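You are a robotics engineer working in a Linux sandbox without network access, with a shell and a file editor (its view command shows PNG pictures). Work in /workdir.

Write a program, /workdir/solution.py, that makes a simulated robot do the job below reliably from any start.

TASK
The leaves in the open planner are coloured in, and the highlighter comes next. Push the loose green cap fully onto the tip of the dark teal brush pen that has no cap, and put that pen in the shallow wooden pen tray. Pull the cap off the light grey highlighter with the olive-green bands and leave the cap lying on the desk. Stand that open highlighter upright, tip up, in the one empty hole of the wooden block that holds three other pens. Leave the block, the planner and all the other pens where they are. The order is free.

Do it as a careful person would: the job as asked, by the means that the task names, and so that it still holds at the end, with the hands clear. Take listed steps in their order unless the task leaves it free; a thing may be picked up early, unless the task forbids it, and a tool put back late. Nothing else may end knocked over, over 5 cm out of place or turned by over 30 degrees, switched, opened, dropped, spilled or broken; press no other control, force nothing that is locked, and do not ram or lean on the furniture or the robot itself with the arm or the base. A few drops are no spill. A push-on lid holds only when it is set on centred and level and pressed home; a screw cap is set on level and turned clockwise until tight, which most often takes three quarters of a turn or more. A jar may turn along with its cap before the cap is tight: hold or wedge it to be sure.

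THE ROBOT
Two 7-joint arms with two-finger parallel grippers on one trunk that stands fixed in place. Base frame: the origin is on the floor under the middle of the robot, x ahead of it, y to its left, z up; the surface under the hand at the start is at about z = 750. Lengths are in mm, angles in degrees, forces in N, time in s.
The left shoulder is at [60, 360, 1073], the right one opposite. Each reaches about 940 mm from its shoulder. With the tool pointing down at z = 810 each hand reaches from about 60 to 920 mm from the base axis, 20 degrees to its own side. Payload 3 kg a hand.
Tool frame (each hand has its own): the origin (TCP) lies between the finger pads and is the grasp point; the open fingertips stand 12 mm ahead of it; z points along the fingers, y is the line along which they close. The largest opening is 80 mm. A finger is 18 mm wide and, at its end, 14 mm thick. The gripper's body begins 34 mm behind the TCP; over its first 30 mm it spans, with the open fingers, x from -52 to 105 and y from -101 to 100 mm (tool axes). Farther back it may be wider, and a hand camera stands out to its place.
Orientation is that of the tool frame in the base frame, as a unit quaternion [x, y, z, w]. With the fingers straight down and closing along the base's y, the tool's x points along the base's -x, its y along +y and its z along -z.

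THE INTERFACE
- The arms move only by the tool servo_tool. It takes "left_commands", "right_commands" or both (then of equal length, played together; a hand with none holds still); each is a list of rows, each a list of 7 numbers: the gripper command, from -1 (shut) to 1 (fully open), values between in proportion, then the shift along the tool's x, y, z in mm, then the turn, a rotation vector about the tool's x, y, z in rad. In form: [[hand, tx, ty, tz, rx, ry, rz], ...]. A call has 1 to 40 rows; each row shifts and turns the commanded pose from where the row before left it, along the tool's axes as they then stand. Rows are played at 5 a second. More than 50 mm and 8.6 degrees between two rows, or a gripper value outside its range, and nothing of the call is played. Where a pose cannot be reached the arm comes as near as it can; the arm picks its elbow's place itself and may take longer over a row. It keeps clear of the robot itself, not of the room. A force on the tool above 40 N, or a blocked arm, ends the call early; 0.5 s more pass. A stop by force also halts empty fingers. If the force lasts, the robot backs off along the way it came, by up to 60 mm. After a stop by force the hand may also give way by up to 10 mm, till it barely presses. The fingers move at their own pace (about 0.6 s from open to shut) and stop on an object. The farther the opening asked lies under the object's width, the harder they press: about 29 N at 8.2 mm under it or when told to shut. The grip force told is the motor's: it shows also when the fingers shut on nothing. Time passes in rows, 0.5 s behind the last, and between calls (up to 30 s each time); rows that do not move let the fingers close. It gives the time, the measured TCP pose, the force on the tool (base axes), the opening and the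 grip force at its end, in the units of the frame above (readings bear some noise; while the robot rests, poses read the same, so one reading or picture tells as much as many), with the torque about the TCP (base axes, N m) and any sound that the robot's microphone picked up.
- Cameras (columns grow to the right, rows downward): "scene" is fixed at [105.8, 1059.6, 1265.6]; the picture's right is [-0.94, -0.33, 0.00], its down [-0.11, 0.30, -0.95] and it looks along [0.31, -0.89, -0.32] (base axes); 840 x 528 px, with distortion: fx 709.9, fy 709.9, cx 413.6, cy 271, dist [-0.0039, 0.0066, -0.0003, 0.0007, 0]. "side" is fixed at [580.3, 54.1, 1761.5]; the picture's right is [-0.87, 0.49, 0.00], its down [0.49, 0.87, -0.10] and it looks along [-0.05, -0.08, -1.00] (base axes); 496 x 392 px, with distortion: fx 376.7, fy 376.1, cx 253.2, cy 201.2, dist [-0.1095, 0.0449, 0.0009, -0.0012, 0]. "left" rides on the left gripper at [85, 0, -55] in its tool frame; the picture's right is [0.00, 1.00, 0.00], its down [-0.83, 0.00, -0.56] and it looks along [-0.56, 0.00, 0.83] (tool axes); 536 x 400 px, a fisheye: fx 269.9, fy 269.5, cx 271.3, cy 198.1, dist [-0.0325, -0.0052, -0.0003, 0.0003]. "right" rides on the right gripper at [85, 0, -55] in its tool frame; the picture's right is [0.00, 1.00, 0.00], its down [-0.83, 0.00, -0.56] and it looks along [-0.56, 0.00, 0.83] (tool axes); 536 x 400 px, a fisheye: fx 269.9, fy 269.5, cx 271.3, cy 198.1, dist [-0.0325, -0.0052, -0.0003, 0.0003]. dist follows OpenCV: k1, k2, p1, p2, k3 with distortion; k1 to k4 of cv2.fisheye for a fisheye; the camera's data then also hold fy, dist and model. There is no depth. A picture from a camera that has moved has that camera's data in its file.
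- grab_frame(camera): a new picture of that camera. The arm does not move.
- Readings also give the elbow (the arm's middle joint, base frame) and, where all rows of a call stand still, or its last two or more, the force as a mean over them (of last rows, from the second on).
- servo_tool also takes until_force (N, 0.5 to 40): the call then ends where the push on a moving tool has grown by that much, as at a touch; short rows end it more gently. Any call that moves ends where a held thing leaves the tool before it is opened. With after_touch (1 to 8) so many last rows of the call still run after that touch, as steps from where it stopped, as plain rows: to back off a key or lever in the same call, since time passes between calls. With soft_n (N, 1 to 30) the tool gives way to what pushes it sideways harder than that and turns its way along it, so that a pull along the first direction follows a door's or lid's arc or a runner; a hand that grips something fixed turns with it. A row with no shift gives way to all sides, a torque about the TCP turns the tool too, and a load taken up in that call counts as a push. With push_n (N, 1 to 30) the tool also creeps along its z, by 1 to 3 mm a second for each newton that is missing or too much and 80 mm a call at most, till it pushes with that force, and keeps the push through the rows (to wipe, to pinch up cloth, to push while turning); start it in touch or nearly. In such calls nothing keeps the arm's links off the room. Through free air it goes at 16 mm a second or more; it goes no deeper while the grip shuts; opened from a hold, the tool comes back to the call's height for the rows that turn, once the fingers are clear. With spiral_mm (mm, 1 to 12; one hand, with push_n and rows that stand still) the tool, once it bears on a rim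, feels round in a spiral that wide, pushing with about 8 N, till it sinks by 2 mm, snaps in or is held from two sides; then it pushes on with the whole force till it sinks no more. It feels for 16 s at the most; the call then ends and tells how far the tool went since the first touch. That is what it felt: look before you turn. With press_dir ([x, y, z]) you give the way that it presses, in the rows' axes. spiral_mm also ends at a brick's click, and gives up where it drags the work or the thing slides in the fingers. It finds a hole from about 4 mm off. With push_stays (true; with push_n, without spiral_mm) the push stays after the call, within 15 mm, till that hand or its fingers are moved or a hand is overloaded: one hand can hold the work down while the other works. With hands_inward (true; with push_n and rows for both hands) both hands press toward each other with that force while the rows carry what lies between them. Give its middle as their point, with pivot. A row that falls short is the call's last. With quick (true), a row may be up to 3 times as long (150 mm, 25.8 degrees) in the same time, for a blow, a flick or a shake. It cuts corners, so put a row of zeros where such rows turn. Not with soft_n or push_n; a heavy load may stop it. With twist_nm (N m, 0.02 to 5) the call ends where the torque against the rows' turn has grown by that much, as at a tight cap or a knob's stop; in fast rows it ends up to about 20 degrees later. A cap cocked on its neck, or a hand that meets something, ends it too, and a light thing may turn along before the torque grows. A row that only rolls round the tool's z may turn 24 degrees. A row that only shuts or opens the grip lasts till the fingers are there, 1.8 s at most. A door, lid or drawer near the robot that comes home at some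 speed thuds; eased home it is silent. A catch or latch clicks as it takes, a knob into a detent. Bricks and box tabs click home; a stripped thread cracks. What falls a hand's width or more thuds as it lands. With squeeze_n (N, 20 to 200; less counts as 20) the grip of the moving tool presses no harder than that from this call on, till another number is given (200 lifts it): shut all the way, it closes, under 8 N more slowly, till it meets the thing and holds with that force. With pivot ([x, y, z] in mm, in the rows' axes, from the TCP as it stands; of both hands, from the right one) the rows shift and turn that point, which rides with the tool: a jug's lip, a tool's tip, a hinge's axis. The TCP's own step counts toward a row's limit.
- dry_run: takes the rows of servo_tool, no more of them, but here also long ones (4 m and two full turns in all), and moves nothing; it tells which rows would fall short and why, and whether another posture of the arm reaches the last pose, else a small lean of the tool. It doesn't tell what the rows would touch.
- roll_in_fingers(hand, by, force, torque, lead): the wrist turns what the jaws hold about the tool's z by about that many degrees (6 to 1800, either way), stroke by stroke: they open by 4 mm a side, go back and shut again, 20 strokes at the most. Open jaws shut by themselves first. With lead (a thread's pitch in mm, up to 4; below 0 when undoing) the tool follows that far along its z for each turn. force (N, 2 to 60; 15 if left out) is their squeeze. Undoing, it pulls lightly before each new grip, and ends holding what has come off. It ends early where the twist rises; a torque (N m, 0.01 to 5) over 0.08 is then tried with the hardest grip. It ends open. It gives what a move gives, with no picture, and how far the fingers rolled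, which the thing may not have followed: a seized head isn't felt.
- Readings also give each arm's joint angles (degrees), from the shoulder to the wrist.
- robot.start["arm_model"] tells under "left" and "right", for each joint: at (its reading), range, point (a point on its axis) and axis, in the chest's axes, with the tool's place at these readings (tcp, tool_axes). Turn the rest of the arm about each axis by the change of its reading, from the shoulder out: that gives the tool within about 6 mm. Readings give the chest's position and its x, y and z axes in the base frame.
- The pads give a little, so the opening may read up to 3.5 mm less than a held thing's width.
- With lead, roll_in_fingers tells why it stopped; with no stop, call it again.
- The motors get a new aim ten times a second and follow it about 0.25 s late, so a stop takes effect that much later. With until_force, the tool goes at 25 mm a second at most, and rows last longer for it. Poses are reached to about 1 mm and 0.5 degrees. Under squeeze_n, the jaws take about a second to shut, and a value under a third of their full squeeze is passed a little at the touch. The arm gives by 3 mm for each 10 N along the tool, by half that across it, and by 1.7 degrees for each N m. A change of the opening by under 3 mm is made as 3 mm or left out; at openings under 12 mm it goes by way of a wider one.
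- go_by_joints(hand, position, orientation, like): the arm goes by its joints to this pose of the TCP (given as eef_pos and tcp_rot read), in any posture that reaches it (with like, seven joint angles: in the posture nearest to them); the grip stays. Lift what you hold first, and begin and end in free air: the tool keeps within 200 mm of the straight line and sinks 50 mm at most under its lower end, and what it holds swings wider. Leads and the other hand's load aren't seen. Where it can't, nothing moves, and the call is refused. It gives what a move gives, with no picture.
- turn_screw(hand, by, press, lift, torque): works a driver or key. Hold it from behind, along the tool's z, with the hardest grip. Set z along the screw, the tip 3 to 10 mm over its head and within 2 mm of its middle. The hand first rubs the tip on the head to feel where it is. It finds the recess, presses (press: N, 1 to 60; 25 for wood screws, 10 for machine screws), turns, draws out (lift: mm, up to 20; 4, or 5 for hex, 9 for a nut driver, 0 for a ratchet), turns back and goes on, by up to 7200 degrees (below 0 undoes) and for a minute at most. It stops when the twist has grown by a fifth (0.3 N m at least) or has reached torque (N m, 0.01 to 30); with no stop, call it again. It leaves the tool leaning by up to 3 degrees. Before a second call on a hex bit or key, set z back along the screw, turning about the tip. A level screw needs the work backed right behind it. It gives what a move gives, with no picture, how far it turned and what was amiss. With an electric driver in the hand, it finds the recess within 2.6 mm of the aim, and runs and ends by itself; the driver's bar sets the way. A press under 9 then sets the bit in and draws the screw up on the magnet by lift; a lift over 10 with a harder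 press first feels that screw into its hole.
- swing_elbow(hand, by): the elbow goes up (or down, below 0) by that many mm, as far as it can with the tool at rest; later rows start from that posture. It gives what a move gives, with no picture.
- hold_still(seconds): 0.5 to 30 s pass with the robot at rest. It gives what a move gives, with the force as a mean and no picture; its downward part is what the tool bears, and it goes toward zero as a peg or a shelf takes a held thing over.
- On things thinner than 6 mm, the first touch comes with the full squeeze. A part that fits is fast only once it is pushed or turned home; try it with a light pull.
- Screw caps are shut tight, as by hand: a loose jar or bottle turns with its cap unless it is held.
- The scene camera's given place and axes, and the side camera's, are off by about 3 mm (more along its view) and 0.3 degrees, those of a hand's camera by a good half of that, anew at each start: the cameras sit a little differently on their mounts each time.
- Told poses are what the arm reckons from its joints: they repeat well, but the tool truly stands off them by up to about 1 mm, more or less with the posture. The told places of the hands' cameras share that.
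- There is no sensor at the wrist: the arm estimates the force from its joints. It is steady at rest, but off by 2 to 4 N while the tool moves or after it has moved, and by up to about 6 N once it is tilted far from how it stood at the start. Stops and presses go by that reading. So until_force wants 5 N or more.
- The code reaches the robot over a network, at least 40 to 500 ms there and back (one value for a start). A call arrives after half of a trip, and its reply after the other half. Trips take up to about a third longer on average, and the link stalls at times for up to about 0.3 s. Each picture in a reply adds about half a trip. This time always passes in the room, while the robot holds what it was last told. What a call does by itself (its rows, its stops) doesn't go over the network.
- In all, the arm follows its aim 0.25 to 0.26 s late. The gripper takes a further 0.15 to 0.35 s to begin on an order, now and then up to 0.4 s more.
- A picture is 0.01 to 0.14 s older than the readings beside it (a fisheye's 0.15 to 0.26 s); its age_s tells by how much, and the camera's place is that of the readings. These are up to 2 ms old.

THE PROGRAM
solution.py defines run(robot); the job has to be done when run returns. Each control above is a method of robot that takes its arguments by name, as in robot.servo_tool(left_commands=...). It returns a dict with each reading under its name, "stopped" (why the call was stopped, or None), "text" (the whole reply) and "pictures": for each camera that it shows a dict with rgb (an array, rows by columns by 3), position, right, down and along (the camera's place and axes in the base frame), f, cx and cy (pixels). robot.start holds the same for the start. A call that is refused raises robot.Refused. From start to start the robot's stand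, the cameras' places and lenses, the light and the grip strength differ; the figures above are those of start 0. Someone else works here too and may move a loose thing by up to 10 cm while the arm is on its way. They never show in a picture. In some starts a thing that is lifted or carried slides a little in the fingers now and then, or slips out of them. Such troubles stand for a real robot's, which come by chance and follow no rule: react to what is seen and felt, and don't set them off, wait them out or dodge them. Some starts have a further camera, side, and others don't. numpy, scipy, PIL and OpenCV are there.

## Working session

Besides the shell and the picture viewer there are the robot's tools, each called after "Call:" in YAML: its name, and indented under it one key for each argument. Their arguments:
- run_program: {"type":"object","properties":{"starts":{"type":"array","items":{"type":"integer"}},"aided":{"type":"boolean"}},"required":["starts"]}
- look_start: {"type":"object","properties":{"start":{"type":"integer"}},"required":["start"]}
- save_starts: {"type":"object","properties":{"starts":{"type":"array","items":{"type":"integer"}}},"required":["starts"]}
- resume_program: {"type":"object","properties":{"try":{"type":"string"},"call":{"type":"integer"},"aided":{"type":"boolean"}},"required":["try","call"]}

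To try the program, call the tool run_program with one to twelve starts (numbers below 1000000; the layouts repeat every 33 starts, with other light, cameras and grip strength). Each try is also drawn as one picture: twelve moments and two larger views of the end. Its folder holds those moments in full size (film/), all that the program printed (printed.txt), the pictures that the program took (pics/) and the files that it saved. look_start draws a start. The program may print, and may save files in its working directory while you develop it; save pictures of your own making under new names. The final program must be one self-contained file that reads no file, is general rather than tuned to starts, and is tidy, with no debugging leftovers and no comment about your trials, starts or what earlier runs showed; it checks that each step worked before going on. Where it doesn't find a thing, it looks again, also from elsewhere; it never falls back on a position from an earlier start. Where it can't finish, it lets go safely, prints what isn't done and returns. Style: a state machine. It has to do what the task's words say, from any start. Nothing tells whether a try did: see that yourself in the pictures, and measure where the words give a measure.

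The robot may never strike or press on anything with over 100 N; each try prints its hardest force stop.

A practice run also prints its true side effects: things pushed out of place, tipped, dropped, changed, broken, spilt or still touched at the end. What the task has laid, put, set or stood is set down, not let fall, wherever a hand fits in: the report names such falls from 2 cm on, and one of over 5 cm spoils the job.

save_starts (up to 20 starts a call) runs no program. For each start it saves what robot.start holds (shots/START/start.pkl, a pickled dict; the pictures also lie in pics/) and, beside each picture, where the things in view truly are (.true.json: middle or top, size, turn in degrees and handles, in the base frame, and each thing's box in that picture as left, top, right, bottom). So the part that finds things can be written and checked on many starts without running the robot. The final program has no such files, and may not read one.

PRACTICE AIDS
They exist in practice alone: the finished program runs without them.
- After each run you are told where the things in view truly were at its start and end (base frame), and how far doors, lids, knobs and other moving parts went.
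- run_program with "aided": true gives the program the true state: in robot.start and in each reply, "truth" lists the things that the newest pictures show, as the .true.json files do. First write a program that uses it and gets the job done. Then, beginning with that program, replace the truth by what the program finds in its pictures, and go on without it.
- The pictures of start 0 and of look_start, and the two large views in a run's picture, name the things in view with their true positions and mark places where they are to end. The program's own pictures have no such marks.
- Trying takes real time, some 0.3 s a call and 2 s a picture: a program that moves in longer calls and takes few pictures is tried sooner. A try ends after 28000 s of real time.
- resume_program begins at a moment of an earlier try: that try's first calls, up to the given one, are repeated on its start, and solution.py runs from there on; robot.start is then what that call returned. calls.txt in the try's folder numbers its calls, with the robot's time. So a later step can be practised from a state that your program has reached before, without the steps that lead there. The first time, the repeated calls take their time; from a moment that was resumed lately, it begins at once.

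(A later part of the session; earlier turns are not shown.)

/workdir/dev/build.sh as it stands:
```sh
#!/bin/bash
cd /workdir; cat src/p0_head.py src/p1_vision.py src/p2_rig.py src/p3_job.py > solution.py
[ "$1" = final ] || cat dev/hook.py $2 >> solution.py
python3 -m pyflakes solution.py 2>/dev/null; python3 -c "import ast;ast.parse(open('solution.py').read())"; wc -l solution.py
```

```bash
cd /workdir && cat src/p3_job.py
```

```text
# ---------------------------------------------------------------- room to work in

WORKPLACE = np.array([630.0, -130.0, DESK])  # where the two hands, held level, meet with ease


def bare(view, points):
    return np.maximum(view.paint_at("wood", points), view.paint_at("pale", points)) > 0.4


class DeskMap:
    """Which patches round the workplace were bare when they were last seen."""

    grain, elbow_room = 3.0, 30.0

    def __init__(self):
        steps = np.arange(-240, 240, self.grain)
        self.cells = grid(WORKPLACE[0] + steps, WORKPLACE[1] + steps, DESK)
        self.bare = np.zeros(self.cells.shape[:2], np.uint8)

    def update(self, view):
        seen = view.sees(self.cells) & (np.linalg.norm(self.cells - view.camera.place, axis=-1) < 420)
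        self.bare[seen] = bare(view, self.cells)[seen]

    def spot(self, length, tray, block):
        """The middle and the direction of a bare strip that long, as near the workplace as can be."""
        free = np.pad(cv2.medianBlur(self.bare, 3)[1:-1, 1:-1], 1)
        cost = np.linalg.norm(self.cells - WORKPLACE, axis=-1)
        cost += 20 * np.maximum(np.maximum(*(span(side, self.cells) for side in SIDES)) - EASY_SPAN, 0)
        if tray:
            free[(np.abs(tray.inner(self.cells)[..., :2]) < TRAY.half).all(axis=-1)] = 0
        if block:
            cost += 20 * np.maximum(220 - np.linalg.norm(self.cells - block.place, axis=-1), 0)
        room = self.grain * cv2.distanceTransform(free, cv2.DIST_L2, 5)
        reach = int(length / 2 / self.grain)
        choices = []
        for heading in (180, 160, 140, 120, 100):
            end = np.rint(reach * level(heading)[1::-1]).astype(int)
            strip = cv2.line(np.zeros((2 * reach + 1,) * 2, np.uint8), reach - end, reach + end, 1)
            total = cost + 20 * np.maximum(self.elbow_room - cv2.erode(room, strip), 0)
            choices.append((total.min(), Pose(self.cells.reshape(-1, 3)[total.argmin()], attitude(heading))))
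        return min(choices, key=lambda choice: choice[0])[1]


def free_lane(views, tray):
    """Where, across the tray, the widest bare strip of its floor has its middle."""
    half_x, half_y = TRAY.half - TRAY.wall
    across = np.arange(-half_y + 2, half_y, 2.0)
    cells = tray.outer(grid(np.linspace(-0.8, 0.8, 17) * half_x, across, TRAY.floor))
    seen = sum(view.sees(cells).sum(axis=0) for view in views)
    clear = sum((view.sees(cells) & bare(view, cells)).sum(axis=0) for view in views)
    taken = np.r_[-half_y, across[clear <= 0.5 * seen], half_y]
    widest = np.argmax(np.diff(taken))
    return taken[widest:widest + 2].mean()


def clears(tool, block):
    """Whether a hand can come to this pose along its fingers without meeting the block or its pens."""
    x, y, z = tool.inner(block.outer(BLOCK.solid())).T
    fingers = (np.abs(x) < 16) & (np.abs(y) < 45) & (z < 18)
    palm = (np.abs(x) < 44) & (np.abs(y) < 112) & (z < -22)
    camera = (x > -70) & (x < 120) & (np.abs(y) < np.where(z < -85, 65, 35)) & (z < -22)
    return not (fingers | palm | camera).any()


# ---------------------------------------------------------------- the job

# Which hand takes a thing, at which station, and between which stations the hold is fit for fine work.
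Hold = namedtuple("Hold", "side station least most")
HOLDS = {
    PEN: Hold("right", 34, 22, 40),
    CAPPED_PEN: Hold("right", 34, 15, 42),
    PEN_CAP: Hold("left", 5, -6, 16),
    CAPPED_MARKER: Hold("left", 18, 6, 32),
    MARKER: Hold("left", 18, 6, 42),
    MARKER_CAP: Hold("right", 0, -15, 15),
}
Grasp = namedtuple("Grasp", "station flip tilt lean")
HELD_SLACK, HELD_ENOUGH = (3, 0.8, 1.5, 0, 3, 0.5), 0.6
FACING = turn((180, 0, 0))  # from the axes of one level hand to those of the other

# A step's state, what it needs in the hands, whether it is fine work, and what it needs on the desk.
Step = namedtuple("Step", "aim state loads fine fixtures")
STEPS = (
    Step("set the green cap on the brush pen", "mate", (PEN, PEN_CAP), True, ()),
    Step("push the green cap home", "press", (CAPPED_PEN,), True, ()),
    Step("lay the brush pen in the tray", "stow", (CAPPED_PEN,), False, (TRAY,)),
    Step("pull the cap off the highlighter", "uncap", (CAPPED_MARKER,), True, ()),
    Step("lay the highlighter's cap on the desk", "lay_cap", (MARKER_CAP,), False, ()),
    Step("stand the highlighter in the block", "stand", (MARKER,), True, (BLOCK,)),
    Step("take the hands clear", "withdraw", (), False, ()),
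)
PATIENCE = 8  # troubles after which a step is given up

# Viewpoints of the left hand, which the right one mirrors: x, y, height over the desk and pitch.
VIEWPOINTS = (((540, 185, 250, 22), (720, 150, 220, 12)),
              ((450, 125, 220, 20), (600, 330, 230, 15), (740, 300, 200, 5), (660, 125, 210, 15)),
              ((450, 380, 240, 15), (560, 240, 240, 30), (730, 125, 200, -15), (700, 420, 210, 0)))


def held(shape, side, pose):
    return Guess(shape, pose, HELD_SLACK, side)


def lying(pose):
    """Where a thing would lie that fell from this pose."""
    return Pose((*pose.place[:2], DESK + Rod.rest), turn(azimuth_of(pose.axes[:, 0]) * UP))


def is_handy(load):
    hold, station = HOLDS[load.shape], load.pose.inner(np.zeros(3))[0]
    return load.hand == hold.side and load.pose.axes[0, 0] > 0.985 and hold.least <= station <= hold.most


def in_fingers(tool, pose):
    """The pose that a pen or a cap has in the tool frame once the pads have squared it up."""
    direction = unit(pose.axes[:, 0] @ tool.axes * [1, 0, 1])
    across = [0, np.sign(direction[0]), 0]
    return Pose(tool.inner(pose.place) * [1, 0, 1], np.transpose([direction, across, np.cross(direction, across)]))


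def grasps(shape, elsewhere):
    """The ways to take a lying thing, the handiest first; `elsewhere` puts off those at the usual stations."""
    hold = HOLDS[shape]
    stations = {0.3 * shape.rear: 5, 0.7 * shape.rear: 6, hold.station: 9 * elsewhere,
                hold.least + 4: 9 * elsewhere + 1, hold.most - 4: 9 * elsewhere + 1}
    slants = [(0, 0)] + [(sign * tilt, sign * lean) for sign in (-1, 1)
                         for tilt, lean in ((0, 3), (0, 6), (0, 9), (8, 0), (18, 0), (30, 0))]
    ways = [Grasp(station, flip, *slant) for station, flip, slant in product(stations, (0, 180), slants)]
    return sorted(ways, key=lambda way: stations[way.station] + way.flip / 45 + abs(way.tilt) / 6 + way.lean ** 2 / 16)


def grasp_tool(shape, pose, way):
    """The tool's pose for taking a lying thing, with the fingertips on the ground beside it."""
    direction = pose.axes[:, 0]
    along = attitude(azimuth_of(direction), np.degrees(np.arcsin(direction[2])))
    axes = along @ turn((0, 0, way.flip)) @ turn((way.lean, way.tilt, 0))
    corner = np.abs(along[:, 2] @ axes) @ (FINGER_HALF, 19, FINGERTIP)
    return Pose(pose.along(way.station) + (shape.radius(way.station) - corner) * along[:, 2], axes)


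class Job:
    """The state machine: each state does one thing, checks it and gives the next state."""

    def __init__(self, robot):
        self.rig, self.desk = Rig(robot), DeskMap()
        # The things that are in no hand, each with its pose, or None while that is not known.
        self.places = dict.fromkeys((PEN, PEN_CAP, CAPPED_MARKER, TRAY, BLOCK))
        self.first_views, self.surveys = [], 0
        self.step, self.done = None, set()
        self.troubles, self.misses, self.bad_grasps = Counter(), Counter(), Counter()

    def run(self):
        state = self.choose
        while state:
            try:
                state = state()
            except Trouble as trouble:
                print(f"Trouble while trying to {self.step.aim}: {trouble}")
                self.troubles[self.step.state] += 1
                state = self.recover if self.is_open(STEPS[-1]) else None
        for step in STEPS:
            if step.state not in self.done:
                print("Not done:", step.aim)

    # ---- what to do next

    def is_open(self, step):
        there = [*self.places, *(load.shape for load in self.rig.loads.values() if load)]
        return (step.state not in self.done and self.troubles[step.state] < PATIENCE
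                and all(shape in there for shape in step.loads))

    def choose(self):
        steps = [step for step in STEPS if self.is_open(step)]
        if not steps:
            return None
        step = self.step = steps[0]
        for side, load in self.rig.loads.items():
            if load and (not any(load.shape in later.loads for later in steps)
                         or step.fine and load.shape in step.loads and not is_handy(load)):
                return partial(self.put_down, side)
        for shape in step.fixtures + step.loads:
            if shape in self.places and not self.places[shape]:
                return partial(self.survey, shape)
            if shape in self.places and shape in step.loads:
                return partial(self.fetch, shape)
        return getattr(self, step.state)

    def complete(self):
        self.done.add(self.step.state)
        return self.choose

    def recover(self):
        """Note what has fallen, open the empty hands and take both out of the way."""
        rig = self.rig
        self.places.update({shape: lying(pose) for shape, pose in rig.dropped.items()})
        rig.dropped.clear()
        for side in SIDES:
            if not rig.loads[side] and rig.grips[side] == SHUT:
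                rig.release(side)
        rig.part()
        return self.choose

    # ---- finding things

    def best_sighting(self, views, shape):
        """The best sighting of a thing on the desk, at its known place or anywhere else; None if there is none."""
        enough = shape.enough - 0.03 * min(self.misses[shape], 3)
        found = [(s.score * s.share, s) for view in views for s in scan(view, shape)]
        found = [(merit, s) for merit, s in found if merit > enough and not self.is_other(s)]
        if self.places[shape]:
            known = [sight(view, Guess(shape, self.places[shape], shape.slack)) for view in views]
            found += [(s.score + 0.02, s) for s in known if s.score > enough - 0.08 and s.share > 0.4]
        return max(found, key=lambda pair: pair[0], default=(0, None))[1]

    def is_other(self, sighting):
        """What the job has made is not to be mistaken for a look-alike that lay there from the start."""
        guess = sighting.guess._replace(pose=sighting.pose)
        return guess.shape in (CAPPED_PEN, MARKER, MARKER_CAP) and any(
            s.share > 0.5 and s.score > sighting.score - 0.2 for s in (sight(view, guess) for view in self.first_views))

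    def find(self, view, shape):
        sighting = self.best_sighting([view], shape)
        self.places[shape] = sighting and sighting.pose
        if not sighting:
            self.misses[shape] += 1
            raise Trouble(f"the {shape.name} is not where it was")
        return sighting

    def overlook(self, side, point, heading):
        """A picture from above a point, the wrist as near that heading as it turns with ease."""
        easy = easy_heading(side, point)
        heading = easy + np.clip(wrap(heading - easy), -150, 150)
        pose = Pose(point - 20 * level(heading), attitude(heading, 12))
        self.rig.travel({side: raised(side, pose)})
        view = self.rig.look(side)
        self.desk.update(view)
        return view

    def survey(self, wanted):
        """Look the desk over for all that is missing, each time from other viewpoints."""
        rig, views = self.rig, []
        for x, y, height, pitch in VIEWPOINTS[self.surveys % len(VIEWPOINTS)]:
            rig.travel({side: Pose((x, np.copysign(y, SHOULDERS[side][1]), DESK + height), attitude(180, pitch))
                        for side in SIDES})
            views += [rig.look(side) for side in SIDES]
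        self.surveys += 1
        self.first_views = self.first_views or views
        for view in views:
            self.desk.update(view)
        for shape in [shape for shape, pose in self.places.items() if not pose]:
            sighting = self.best_sighting(views, shape)
            self.places[shape] = sighting and sighting.pose
            self.misses[shape] += not sighting
        if not self.places[wanted]:
            raise Trouble(f"the {wanted.name} is nowhere to be seen")
        return self.choose

    def spot(self, length=0.0):
        return self.desk.spot(length, self.places[TRAY], self.places[BLOCK])

    def sight_load(self, view, load):
        """A sighting of a held thing, which may have slid in the fingers; None if it does not show."""
        for wider in (1, 4):
            sighting = sight(view, load._replace(slack=load.slack * np.array([wider, 1, 1, 1, wider, 1])))
            if sighting.score > HELD_ENOUGH and sighting.share > 0.1:
                return sighting
        return None

    def inspect(self, side):
        """Measure with a hand's own camera how it holds its load; false if the picture does not tell."""
        load = self.rig.loads[side]
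        sighting = self.sight_load(self.rig.look(side), load)
        if sighting:
            self.rig.loads[side] = load._replace(pose=fuse([sighting])[load.shape])
        return bool(sighting)

    # ---- taking and laying

    def fetch(self, shape):
        rig, side, block = self.rig, HOLDS[shape].side, self.places[BLOCK]
        rig.grips[side] = WIDE
        pose = self.places[shape]
        pose = self.find(self.overlook(side, pose.place, azimuth_of(pose.axes[:, 0])), shape).pose
        for way in grasps(shape, elsewhere=self.bad_grasps[shape] % 4 >= 2):
            tool = grasp_tool(shape, pose, way)
            if (not block or clears(tool, block)) and rig.reaches(side, tool):
                break
        else:
            raise Trouble(f"the {shape.name} is out of reach")

        rig.move({side: rig.route(side, backed(tool, 60))}, stride=25)
        rig.grips[side] = 2 * shape.radii.max() + 13
        for distance in (28, 13):
            sighting = sight(rig.look(side), Guess(shape, pose, (4, 3, 8, 0, 4, 3)))
            if sighting.score < shape.enough - 0.15:
                raise Trouble(f"the {shape.name} does not show under the hand")
            pose = self.places[shape] = sighting.pose
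            tool = grasp_tool(shape, pose, way)
            rig.move({side: [backed(tool, distance)]}, stride=10)

        grounded = rig.touch(side, backed(tool, -3))
        in_hand = in_fingers(tool if grounded else rig.pose(side), pose)
        rig.jaws(side, SHUT)
        if not -4 < rig.opening(side) - 2 * shape.radius(way.station) < 3.5:
            self.bad_grasps[shape] += 1
            raise Trouble(f"the fingers did not close on the {shape.name} alone")
        del self.places[shape]
        rig.loads[side] = held(shape, side, in_hand)
        rig.move({side: [backed(rig.pose(side), 45)]}, stride=12)
        self.inspect(side)
        return self.choose

    def tool_to_lay(self, side, ground):
        """The tool's pose for laying its load along a line on the ground, whichever way round is easier."""
        shape = self.rig.loads[side].shape
        middle = Pose((-(shape.rear + shape.front) / 2, 0, -shape.radii.max()))
        tools = [self.rig.tool_for(side, ground * Pose(axes=turn((0, 0, flip))) * middle) for flip in (0, 180)]
        return min(tools, key=lambda tool: abs(steering(side, tool)[0] - easy_heading(side, tool.place)))

    def lay(self, side, ground):
        """Lower the load till it or the fingers meet the ground, let go, and see where it lies."""
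        rig, shape = self.rig, self.rig.loads[side].shape
        tool = self.tool_to_lay(side, ground)
        rig.move({side: [tool.shifted(14 * UP)]}, stride=15)
        if not rig.touch(side, tool.shifted(-8 * UP)):
            raise Trouble(f"the {shape.name} met no ground")
        pose = self.places[shape] = rig.load_pose(side)
        rig.release(side)
        rig.move({side: [backed(rig.pose(side), 40)]}, stride=15)
        rig.grips[side] = WIDE
        return self.find(self.overlook(side, pose.place, steering(side, tool)[0]), shape)

    def lay_on_desk(self, side):
        rig, shape = self.rig, self.rig.loads[side].shape
        self.overlook(side, self.spot().place + (0, 60, 0), 180)
        self.inspect(side)
        ground = self.spot(shape.front - shape.rear)
        rig.travel({side: self.tool_to_lay(side, ground).shifted(50 * UP)})
        return self.lay(side, ground)

    def put_down(self, side):
        """Lay a load on the bare desk, to be taken again in a better hold or left there."""
        self.troubles[self.step.state] += 1
        self.lay_on_desk(side)
        return self.choose

    # ---- the brush pen

    def plant(self):
        """Stand the held brush pen on its rear end, so that the desk takes the push on the cap."""
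        rig = self.rig
        upright = Pose(self.spot().place - PEN.rear * UP, attitude(INWARD["right"], 90))
        rig.travel({"right": rig.tool_for("right", upright.shifted(30 * UP)), "left": resting("left", True)})
        if not self.inspect("right"):
            raise Trouble("the brush pen does not show in the hand")
        if not is_handy(rig.loads["right"]):
            raise Trouble("the brush pen has slid in the fingers")
        rig.move({"right": [rig.tool_for("right", upright.shifted(8 * UP))]}, stride=10)
        if not rig.touch("right", rig.tool_for("right", upright.shifted(-8 * UP))):
            raise Trouble("the brush pen did not meet the desk")

    def cap_tool(self, depth, aside=0.0):
        """The left tool's pose with the pen's tip that deep in the cap, and the cap that far toward its hand."""
        cap = self.rig.load_pose("right") * Pose((PEN.front - PEN_CAP.rear - depth, 0, aside), FACING)
        return self.rig.tool_for("left", cap)

    def cap_depth(self):
        return PEN.front - self.rig.load_pose("right").inner(self.rig.load_pose("left").along(PEN_CAP.rear))[0]

    def mate(self):
        rig = self.rig
        self.plant()
        rig.move({"left": rig.route("left", self.cap_tool(-30, 70))})
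        loads, sightings = dict(rig.loads), []
        for depth, aside in ((-14, 25), (-6, 0)):
            rig.move({"left": [self.cap_tool(depth, aside)]}, stride=15)
            views = [rig.look(side) for side in SIDES]
            found = [self.sight_load(view, loads[side]) for view in views for side in SIDES]
            if not all(found[2:]):
                raise Trouble("the cap and the pen's tip do not show")
            sightings += filter(None, found)
            poses = fuse(sightings)
            rig.loads.update({side: load._replace(pose=poses[load.shape]) for side, load in loads.items()})
            if not is_handy(rig.loads["left"]):
                raise Trouble("the cap has slid in the fingers")

        # The cameras tell least about the direction in which the hands face each other: feel along it.
        for aside in (0, 2.4, -2.4, 4.8, -4.8):
            rig.move({"left": [self.cap_tool(-4, aside)]}, stride=4)
            for depth in (7, 42):
                if rig.touch("left", self.cap_tool(depth, aside), force=6, stride=1.5):
                    break
            if self.cap_depth() > 19:
                rig.release("left")
                rig.loads["right"] = rig.loads["right"]._replace(shape=CAPPED_PEN)
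                rig.shift("left", 45 * UP)
                return self.complete()
            rig.move({"left": [self.cap_tool(-4, aside)]}, stride=5)
        raise Trouble("the cap does not go onto the pen")

    def press(self):
        """Push on the cap's end with the side of the shut fingers till it snaps home."""
        rig = self.rig
        if rig.load_pose("right").along(PEN.rear)[2] > DESK + 10:
            self.plant()
        top = rig.load_pose("right") * Pose((CAPPED_PEN.front + FINGER_HALF, 0, 1), FACING)
        if np.linalg.norm(rig.pose("left").place - top.place) > 60:
            rig.move({"left": rig.route("left", top.shifted(30 * UP))})
        rig.jaws("left", SHUT)
        rig.move({"left": [top.shifted(12 * UP)]}, stride=8)
        rig.sounds, firm = "", False
        if rig.touch("left", top.shifted(-5 * UP)):
            for force in (20, 28):
                firm = rig.touch("left", rig.pose("left").shifted(-28 * UP), force)
                if "snap" in rig.sounds:
                    break
        rig.move({"left": [top.shifted(30 * UP)]}, stride=10)
        rig.park("left")

        view, load = rig.look("right"), rig.loads["right"]
        capped, uncapped = (sight(view, load._replace(shape=shape)) for shape in (CAPPED_PEN, PEN))
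        if uncapped.score > capped.score:
            rig.loads["right"] = load._replace(shape=PEN)
            self.places[PEN_CAP] = None
            self.done.discard("mate")
            raise Trouble("the cap has come off the pen")
        if not ("snap" in rig.sounds or firm):
            raise Trouble("the cap has not gone home")
        return self.complete()

    def stow(self):
        rig, tray = self.rig, self.places[TRAY]
        far = self.find(self.overlook("right", tray.place, 180), TRAY)
        tray = far.pose
        lane = Pose((0, free_lane([far.view, *self.first_views], tray), TRAY.floor), FACING)
        rig.travel({"right": self.tool_to_lay("right", tray * lane).shifted(60 * UP)})

        view, load = rig.look("right"), rig.loads["right"]
        near, in_hand = sight(view, Guess(TRAY, tray, TRAY.slack)), self.sight_load(view, load)
        poses = fuse(list(filter(None, (far, near, in_hand))))
        rig.loads["right"] = load._replace(pose=poses.get(CAPPED_PEN, load.pose))
        tray = self.places[TRAY] = poses[TRAY]

        pen = self.lay("right", tray * lane).pose
        ends = tray.inner([pen.along(CAPPED_PEN.rear), pen.along(CAPPED_PEN.front)])
        if (np.abs(ends[:, :2]) > TRAY.half).any():
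            raise Trouble("the brush pen does not lie inside the tray")
        return self.complete()

    # ---- the highlighter

    def uncap(self):
        """Hold the highlighter upright with one hand and pull its cap straight up with the other."""
        rig = self.rig
        upright = Pose(self.spot().place + 108 * UP, attitude(INWARD["left"], 90))
        at_cap = Pose((MARKER_CAP_SEAT, 0, 5), FACING)
        rig.grips["right"] = 32
        rig.travel({"left": rig.tool_for("left", upright), "right": resting("right", True)})
        rig.move({"right": rig.route("right", backed(upright * at_cap, 50))})
        load = rig.loads["left"]
        sightings = [self.sight_load(rig.look(side), load) for side in SIDES]
        if not any(sightings):
            raise Trouble("the highlighter does not show in the hand")
        load = rig.loads["left"] = load._replace(pose=fuse(list(filter(None, sightings)))[CAPPED_MARKER])
        if not is_handy(load):
            raise Trouble("the highlighter has slid in the fingers")

        marker = rig.load_pose("left")
        rig.move({"right": [marker * at_cap]}, stride=12)
        rig.jaws("right", SHUT)
        if not 8 < rig.opening("right") < 17:
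            raise Trouble("the fingers did not close on the highlighter's cap")
        in_right = in_fingers(rig.pose("right"), marker)
        rig.sounds = ""
        try:
            rig.shift("right", 14 * marker.axes[:, 0], stride=1.5)
            rig.shift("right", 30 * marker.axes[:, 0], stride=8)
        finally:
            self.sort_out(load, in_right)
        if "uncap" not in self.done:
            raise Trouble("the cap is still on the highlighter")
        return self.choose

    def sort_out(self, load, in_right):
        """After the pull: tell by the sound, the jaws and a picture what each hand has now."""
        rig = self.rig
        in_left, in_grip = bool(rig.loads["left"]), rig.opening("right") > 4
        seen = load if in_left else held(CAPPED_MARKER, "right", in_right)
        view = rig.look(seen.hand)
        still_capped = sight(view, seen).score > max(sight(view, seen._replace(shape=MARKER)).score, HELD_ENOUGH)
        if still_capped and "pop" not in rig.sounds:
            if not in_left:
                rig.dropped.clear()
                rig.loads["right"] = seen
            return
        self.done.add("uncap")
        if in_left:
            rig.loads["left"] = load._replace(shape=MARKER)
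        else:
            rig.dropped[MARKER] = rig.dropped.pop(CAPPED_MARKER)
        cap = in_right * Pose((MARKER_CAP_SEAT, 0, 0))
        if in_grip:
            rig.loads["right"] = held(MARKER_CAP, "right", cap)
        else:
            rig.dropped[MARKER_CAP] = rig.pose("right") * cap

    def lay_cap(self):
        if abs(self.lay_on_desk("right").pose.place[2] - DESK - 6) > 15:
            raise Trouble("the highlighter's cap does not lie on the desk")
        return self.complete()

    def marker_tool(self, depth):
        """The left tool's pose with the highlighter's rear end that deep in the block's empty hole."""
        marker = Pose(BLOCK.hole - (depth + MARKER.rear) * UP, attitude(180, 90))
        return self.rig.tool_for("left", self.places[BLOCK] * marker)

    def stand(self):
        """Lower the highlighter into the empty hole while the right hand's camera watches from the side."""
        rig = self.rig
        watch = Pose(BLOCK.hole - 125 * level(-65) + 165 * UP, attitude(115, -30))
        rig.travel({"right": self.places[BLOCK] * watch, "left": resting("left", True)})
        sightings = [self.find(rig.look("right"), BLOCK)]
        rig.move({"right": [self.places[BLOCK] * watch]})
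        load = rig.loads["left"]
        for depth in (-45, -7):
            rig.move({"left": rig.route("left", self.marker_tool(depth))[-2 if depth < -7 else -1:]}, stride=20)
            views = [rig.look(side) for side in SIDES]
            block = sight(views[1], Guess(BLOCK, self.places[BLOCK], BLOCK.slack))
            found = [self.sight_load(view, load) for view in views]
            if block.score < BLOCK.enough - 0.2 or not any(found):
                raise Trouble("the highlighter and the hole do not show")
            sightings += filter(None, [block, *found])
            poses = fuse(sightings)
            self.places[BLOCK], rig.loads["left"] = poses[BLOCK], load._replace(pose=poses[MARKER])
            if not is_handy(rig.loads["left"]):
                raise Trouble("the highlighter has slid in the fingers")

        rig.move({"left": [self.marker_tool(-5)]}, stride=4)
        if not rig.touch("left", self.marker_tool(6)):
            rig.touch("left", self.marker_tool(BLOCK.depth + 5), stride=1.5)
        marker = rig.load_pose("left")
        if marker.along(MARKER.rear)[2] > DESK + BLOCK.top - BLOCK.depth + 10:
            rig.move({"left": [self.marker_tool(-20)]}, stride=8)
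            raise Trouble("the highlighter does not go into the hole")
        rig.release("left")
        rig.move({"left": [backed(rig.pose("left"), 60)]}, stride=15)
        if sight(rig.look("right"), Guess(MARKER.beyond(-6), marker, (3, 3, 3, 0, 3, 3))).score < 0.45:
            self.places[MARKER] = None
            raise Trouble("the highlighter does not show in the hole")
        return self.complete()

    def withdraw(self):
        self.rig.part()
        return self.complete()


def run(robot):
    Job(robot).run()
```

```bash
cd /workdir && dev/build.sh dev
```

```text
1343 solution.py
```

Call:
run_program:
  starts: [6,7,9,17]
  aided: true

```text
start 6: the program ran to its end; ended at 292 s after 125 calls; force stops 0; side effects: none; picture: runs/014_start6/film.png
truly, at the start (base frame, mm): sage brush pen middle [818.0, -104.0, 767.0], turned 13.0 degrees; pen tray top [500.0, -150.0, 755.0], turned -90.0 degrees; olive highlighter middle [468.0, 100.0, 756.0], turned -90.0 degrees; marker stand's hole top [570.0, 256.0, 754.0], turned 90.0 degrees; blush highlighter cap middle [571.0, 230.0, 872.0], turned 180.0 degrees; sepia fineliner cap middle [571.0, 204.0, 872.0], turned 180.0 degrees; black fineliner cap middle [571.0, 178.0, 872.0], turned 180.0 degrees; blush highlighter middle [570.0, 230.0, 816.0], turned 180.0 degrees; sepia fineliner middle [570.0, 204.0, 816.0], turned 180.0 degrees; black fineliner middle [570.0, 178.0, 816.0], turned 180.0 degrees; marker stand middle [570.0, 217.0, 779.0], turned 90.0 degrees; sand pen cap middle [535.0, 330.0, 756.0], turned 90.0 degrees; ochre pen cap middle [535.0, 380.0, 756.0], turned 90.0 degrees; sand brush pen middle [611.0, 330.0, 755.0], turned 90.0 degrees; ochre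 brush pen middle [611.0, 380.0, 755.0], turned 90.0 degrees; brick pen cap middle [570.0, -167.0, 761.0], turned -90.0 degrees
truly, at the end (base frame, mm): sage brush pen middle [507.0, -222.0, 761.0], turned 90.0 degrees; pen tray top [500.0, -150.0, 755.0], turned -90.0 degrees; olive highlighter middle [570.0, 256.0, 816.0], turned -3.0 degrees; marker stand's hole top [570.0, 256.0, 754.0], turned 90.0 degrees; blush highlighter cap middle [571.0, 230.0, 872.0], turned 180.0 degrees; sepia fineliner cap middle [571.0, 204.0, 872.0], turned 180.0 degrees; black fineliner cap middle [571.0, 178.0, 872.0], turned 180.0 degrees; blush highlighter middle [570.0, 230.0, 816.0], turned 180.0 degrees; sepia fineliner middle [570.0, 204.0, 816.0], turned 180.0 degrees; black fineliner middle [570.0, 178.0, 816.0], turned 180.0 degrees; sand pen cap middle [535.0, 330.0, 756.0], turned 90.0 degrees; ochre pen cap middle [535.0, 380.0, 756.0], turned 90.0 degrees; sand brush pen middle [611.0, 330.0, 755.0], turned 90.0 degrees; marker stand middle [570.0, 217.0, 779.0], turned 90.0 degrees; ochre brush pen middle [611.0, 380.0, 755.0], turned 90.0 degrees; eraser middle [630.0, -420.0, 756.0], turned -70.0 degrees
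truly, parts that move: binder clip lever turns from 0 (shut) to 67 (open) degrees: 32.9 at the start, 32.5 to 33.4 on the way, 33.4 at the end; planner cover turns from 0 (shut) to 180 (open) degrees: 177.9 at the start, 177.9 to 177.9 on the way, 177.9 at the end; binder clip lever turns from 0 (shut) to 68 (open) degrees: 31.4 at the start, 31.4 to 31.4 on the way, 31.4 at the end; binder clip lever turns from 0 (shut) to 67 (open) degrees: 32.5 at the start, 32.2 to 33.2 on the way, 32.2 at the end; binder clip lever turns from 0 (shut) to 68 (open) degrees: 31.4 at the start, 31.4 to 31.4 on the way, 31.4 at the end
 c120 touch left True at [569.9 264.1 836. ] off [-0.5  0.4  6.1]
    282.4 c121 jaws left 23 23.0 0.0
    see  v37r open highlighter  0.63/1.0 [567.6 258.1 813.6] az23 el85 err[-2.4  2.1 -2.4]
284.2 c123 WITHDRAW
                                                                                                                                                                                                                                                                                                                                                                                                                                                                                                                                                                                                                                                                                                                                                                                                                                                                                                                                                                                                                                                                                                                                                                                                                                                                                                                                                                                                                                                                                                                                                                                                                     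                                                                                                                                                                                                                                                                                                                                                                                                                                                                                                                                                                                                                                                                   
END 292.0 c125 {} ['lay_cap', 'mate', 'press', 'stand', 'stow', 'uncap', 'withdraw']

start 7: the program ran to its end; ended at 294 s after 118 calls; force stops 1, the hardest at 40 N; side effects: none; picture: runs/014_start7/film.png
truly, at the start (base frame, mm): sage brush pen middle [768.0, -154.0, 767.0], turned 13.0 degrees; pen tray top [450.0, -200.0, 755.0], turned -90.0 degrees; olive highlighter middle [418.0, 50.0, 756.0], turned -90.0 degrees; marker stand's hole top [520.0, 206.0, 754.0], turned 90.0 degrees; blush highlighter cap middle [521.0, 180.0, 872.0], turned 180.0 degrees; sepia fineliner cap middle [521.0, 154.0, 872.0], turned 180.0 degrees; black fineliner cap middle [521.0, 128.0, 872.0], turned 180.0 degrees; blush highlighter middle [520.0, 180.0, 816.0], turned 180.0 degrees; sepia fineliner middle [520.0, 154.0, 816.0], turned 180.0 degrees; sand brush pen middle [561.0, 280.0, 755.0], turned 90.0 degrees; black fineliner middle [520.0, 128.0, 816.0], turned 180.0 degrees; ochre brush pen middle [561.0, 330.0, 755.0], turned 90.0 degrees; marker stand middle [520.0, 167.0, 779.0], turned 90.0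 degrees; sand pen cap middle [485.0, 280.0, 756.0], turned 90.0 degrees; ochre pen cap middle [485.0, 330.0, 756.0], turned 90.0 degrees; binder clip lever middle [701.0, 131.0, 765.0], turned to 32.9 degrees (shut 0.0, open 67.0)
truly, at the end (base frame, mm): sage brush pen middle [456.0, -271.0, 761.0], turned 91.0 degrees; pen tray top [450.0, -200.0, 755.0], turned -90.0 degrees; olive highlighter middle [522.0, 207.0, 816.0], turned -1.0 degrees; marker stand's hole top [521.0, 206.0, 754.0], turned 89.0 degrees; blush highlighter cap middle [521.0, 180.0, 872.0], turned 179.0 degrees; sepia fineliner cap middle [521.0, 154.0, 872.0], turned 179.0 degrees; black fineliner cap middle [521.0, 128.0, 872.0], turned 179.0 degrees; ochre brush pen middle [561.0, 330.0, 755.0], turned 90.0 degrees; blush highlighter middle [520.0, 180.0, 816.0], turned 179.0 degrees; sand brush pen middle [561.0, 280.0, 755.0], turned 90.0 degrees; ochre pen cap middle [485.0, 330.0, 756.0], turned 90.0 degrees; sand pen cap middle [485.0, 280.0, 756.0], turned 90.0 degrees; sepia fineliner middle [520.0, 154.0, 816.0], turned 179.0 degrees; brick pen cap middle [520.0, -217.0, 761.0], turned -90.0 degrees; eraser middle [580.0, -470.0, 756.0], turned -70.0 degrees; mist pen cap middle [522.0, -197.0, 761.0], turned -90.0 degrees
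truly, parts that move: binder clip lever turns from 0 (shut) to 67 (open) degrees: 32.9 at the start, 32 to 33 on the way, 33 at the end; binder clip lever turns from 0 (shut) to 67 (open) degrees: 32.9 at the start, 32 to 32.9 on the way, 32.2 at the end; binder clip lever turns from 0 (shut) to 68 (open) degrees: 31.4 at the start, 31.4 to 31.4 on the way, 31.4 at the end; planner cover turns from 0 (shut) to 180 (open) degrees: 177.9 at the start, 177.9 to 178 on the way, 177.9 at the end; binder clip lever turns from 0 (shut) to 68 (open) degrees: 31.4 at the start, 31.4 to 31.4 on the way, 31.4 at the end
2.5 c113 touch left True at [521.6 213.4 835.1] off [ 0.7 -0.2  6.8]
    284.1 c114 jaws left 23 23.2 0.0
    see  v37r open highlighter  0.55/1.0 [523.6 208.2 820.1] az52 el89 err[1.6 1.2 4.1]
285.9 c116 WITHDRAW
                                                                                                                                                                                                                                                                                                                                                                                                                                                                                                                                                                                                                                                                                                                                                                                                                                                                                                                                                                                                                                                                                                                                                                                                                                                                                                                                                                                                                                                                                                                                                                                                                               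                                                                                                                                                                                                                                                                                                                                                                                                                                                                                                                                                                                                                                                         
END 294.0 c118 {} ['lay_cap', 'mate', 'press', 'stand', 'stow', 'uncap', 'withdraw']

start 9: the program ran to its end; ended at 445 s after 162 calls; force stops 0; side effects: none; picture: runs/014_start9/film.png
truly, at the start (base frame, mm): sage brush pen middle [818.0, -104.0, 767.0], turned 13.0 degrees; pen tray top [500.0, -150.0, 755.0], turned -90.0 degrees; olive highlighter middle [468.0, 100.0, 756.0], turned -90.0 degrees; marker stand's hole top [570.0, 256.0, 754.0], turned 90.0 degrees; blush highlighter cap middle [571.0, 230.0, 872.0], turned 180.0 degrees; sepia fineliner cap middle [571.0, 204.0, 872.0], turned 180.0 degrees; black fineliner cap middle [571.0, 178.0, 872.0], turned 180.0 degrees; brick brush pen middle [494.0, -167.0, 760.0], turned -90.0 degrees; mist brush pen middle [496.0, -147.0, 760.0], turned -90.0 degrees; cocoa brush pen middle [495.0, -126.0, 760.0], turned -90.0 degrees; pen tray middle [500.0, -150.0, 758.0], turned -90.0 degrees; brick pen cap middle [570.0, -167.0, 761.0], turned -90.0 degrees; sky brush pen middle [494.0, -106.0, 760.0], turned -90.0 degrees; mist pen cap middle [572.0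, -147.0, 761.0], turned -90.0 degrees; cocoa pen cap middle [571.0, -126.0, 761.0], turned -90.0 degrees; plum brush pen middle [496.0, -85.0, 760.0], turned -90.0 degrees
truly, at the end (base frame, mm): sage brush pen middle [648.0, -133.0, 755.0], turned -170.0 degrees; pen tray top [500.0, -150.0, 755.0], turned -90.0 degrees; olive highlighter middle [572.0, 257.0, 816.0], turned 0.0 degrees; marker stand's hole top [570.0, 256.0, 754.0], turned 90.0 degrees; blush highlighter cap middle [571.0, 230.0, 872.0], turned 180.0 degrees; sepia fineliner cap middle [571.0, 204.0, 872.0], turned 180.0 degrees; black fineliner cap middle [571.0, 178.0, 872.0], turned 180.0 degrees; blush highlighter middle [570.0, 230.0, 816.0], turned 180.0 degrees; sepia fineliner middle [570.0, 204.0, 816.0], turned 180.0 degrees; sand pen cap middle [535.0, 330.0, 756.0], turned 90.0 degrees; black fineliner middle [570.0, 178.0, 816.0], turned 180.0 degrees; ochre pen cap middle [535.0, 380.0, 756.0], turned 90.0 degrees; sand brush pen middle [611.0, 330.0, 755.0], turned 90.0 degrees; marker stand middle [570.0, 217.0, 779.0], turned 90.0 degrees; ochre brush pen middle [611.0, 380.0, 755.0], turned 90.0 degrees; eraser middle [630.0, -420.0, 756.0], turned -70.0 degrees
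truly, parts that move: binder clip lever turns from 0 (shut) to 67 (open) degrees: 32.9 at the start, 32.2 to 33.2 on the way, 33.2 at the end; planner cover turns from 0 (shut) to 180 (open) degrees: 177.9 at the start, 177.9 to 177.9 on the way, 177.9 at the end; binder clip lever turns from 0 (shut) to 68 (open) degrees: 31.4 at the start, 31.4 to 31.4 on the way, 31.4 at the end; binder clip lever turns from 0 (shut) to 67 (open) degrees: 32.3 at the start, 32.1 to 32.3 on the way, 32.1 at the end; binder clip lever turns from 0 (shut) to 68 (open) degrees: 31.4 at the start, 31.4 to 31.4 on the way, 31.4 at the end
r open highlighter  0.74/1.0 [574.6 256.6 816.7] az16 el90 err[ 2.6 -0.4  0.7]
436.8 c160 WITHDRAW
Not done: set the green cap on the brush pen
Not done: push the green cap home
Not done: lay the brush pen in the tray
                                                                                                                                                                                                                                                                                                                                                                                                                                                                                                                                                                                                                                                                                                                                                                                                                                                                                                                                                                                                                                                                                                                                                                                                                                                                                                                                                                                                                                                                                                                                                                                                                 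                                                                                                                                                                                                                                                                                                                                                                                                                                                                                                                                                                                                                                                                       
END 444.8 c162 {'mate': 8, 'uncap': 1} ['lay_cap', 'stand', 'uncap', 'withdraw']

start 17: the program ran to its end; ended at 581 s after 204 calls; force stops 0; side effects: none; picture: runs/014_start17/film.png
truly, at the start (base frame, mm): sage brush pen middle [768.0, -154.0, 767.0], turned 13.0 degrees; pen tray top [450.0, -200.0, 755.0], turned -90.0 degrees; olive highlighter middle [418.0, 50.0, 756.0], turned -90.0 degrees; marker stand's hole top [520.0, 206.0, 754.0], turned 90.0 degrees; blush highlighter cap middle [521.0, 180.0, 872.0], turned 180.0 degrees; sepia fineliner cap middle [521.0, 154.0, 872.0], turned 180.0 degrees; black fineliner cap middle [521.0, 128.0, 872.0], turned 180.0 degrees; blush highlighter middle [520.0, 180.0, 816.0], turned 180.0 degrees; sepia fineliner middle [520.0, 154.0, 816.0], turned 180.0 degrees; black fineliner middle [520.0, 128.0, 816.0], turned 180.0 degrees; marker stand middle [520.0, 167.0, 779.0], turned 90.0 degrees; rose brush pen middle [717.0, -267.0, 755.0], turned 154.0 degrees; sand pen cap middle [485.0, 280.0, 756.0], turned 90.0 degrees; brick pen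 cap middle [520.0, -217.0, 761.0], turned -90.0 degrees; sand brush pen middle [561.0, 280.0, 755.0], turned 90.0 degrees; mist pen cap middle [522.0, -197.0, 761.0], turned -90.0 degrees
truly, at the end (base frame, mm): sage brush pen middle [455.0, -272.0, 761.0], turned 91.0 degrees; pen tray top [450.0, -202.0, 755.0], turned -90.0 degrees; olive highlighter middle [521.0, 206.0, 816.0], turned 0.0 degrees; marker stand's hole top [520.0, 206.0, 754.0], turned 90.0 degrees; blush highlighter cap middle [521.0, 180.0, 872.0], turned 180.0 degrees; sepia fineliner cap middle [521.0, 154.0, 872.0], turned 180.0 degrees; black fineliner cap middle [521.0, 128.0, 872.0], turned 180.0 degrees; ochre brush pen middle [561.0, 330.0, 755.0], turned 90.0 degrees; blush highlighter middle [520.0, 180.0, 816.0], turned 180.0 degrees; sand brush pen middle [561.0, 280.0, 755.0], turned 90.0 degrees; ochre pen cap middle [485.0, 330.0, 756.0], turned 90.0 degrees; sand pen cap middle [485.0, 280.0, 756.0], turned 90.0 degrees; sepia fineliner middle [520.0, 154.0, 816.0], turned 180.0 degrees; brick pen cap middle [520.0, -218.0, 761.0], turned -90.0 degrees; eraser middle [580.0, -470.0, 756.0], turned -70.0 degrees; mist pen cap middle [522.0, -198.0, 761.0], turned -90.0 degrees
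truly, parts that move: binder clip lever turns from 0 (shut) to 67 (open) degrees: 32.9 at the start, 32.2 to 34.3 on the way, 32.2 at the end; binder clip lever turns from 0 (shut) to 68 (open) degrees: 31.4 at the start, 31.4 to 31.4 on the way, 31.4 at the end; planner cover turns from 0 (shut) to 180 (open) degrees: 177.9 at the start, 177.9 to 177.9 on the way, 177.9 at the end; binder clip lever turns from 0 (shut) to 68 (open) degrees: 31.4 at the start, 31.4 to 31.4 on the way, 31.4 at the end; binder clip lever turns from 0 (shut) to 67 (open) degrees: 32.5 at the start, 32.2 to 32.5 on the way, 32.2 at the end; ink pad lid turns from 0 (shut) to 175 (open) degrees: -0 at the start, -0 to -0 on the way, -0 at the end; label printer's power key slides from 0 (shut) to 2 (open) mm: -0 at the start, -0 to -0 on the way, -0 at the end
0 SURVEY open highlighter
Trouble while trying to stand the highlighter in the block: the open highlighter is nowhere to be seen
560.7 c202 RECOVER
580.5 c204 WITHDRAW
Not done: stand the highlighter in the block
                                                                                                                                                                                                                                                                                                                                                                                                                                                                                                                                                                                                                                                                                                                                                                                                                                                                                                                                                                                                                                                                                                                                                                                                                                                                                                                                                                                      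                                                                                                                                                                                                                                                                                                                                                                                                                                                                                                                                                                                                                                                                                                                                                                                                                                                                                                  
END 580.5 c204 {'stand': 8} ['lay_cap', 'mate', 'press', 'stow', 'uncap', 'withdraw']
```

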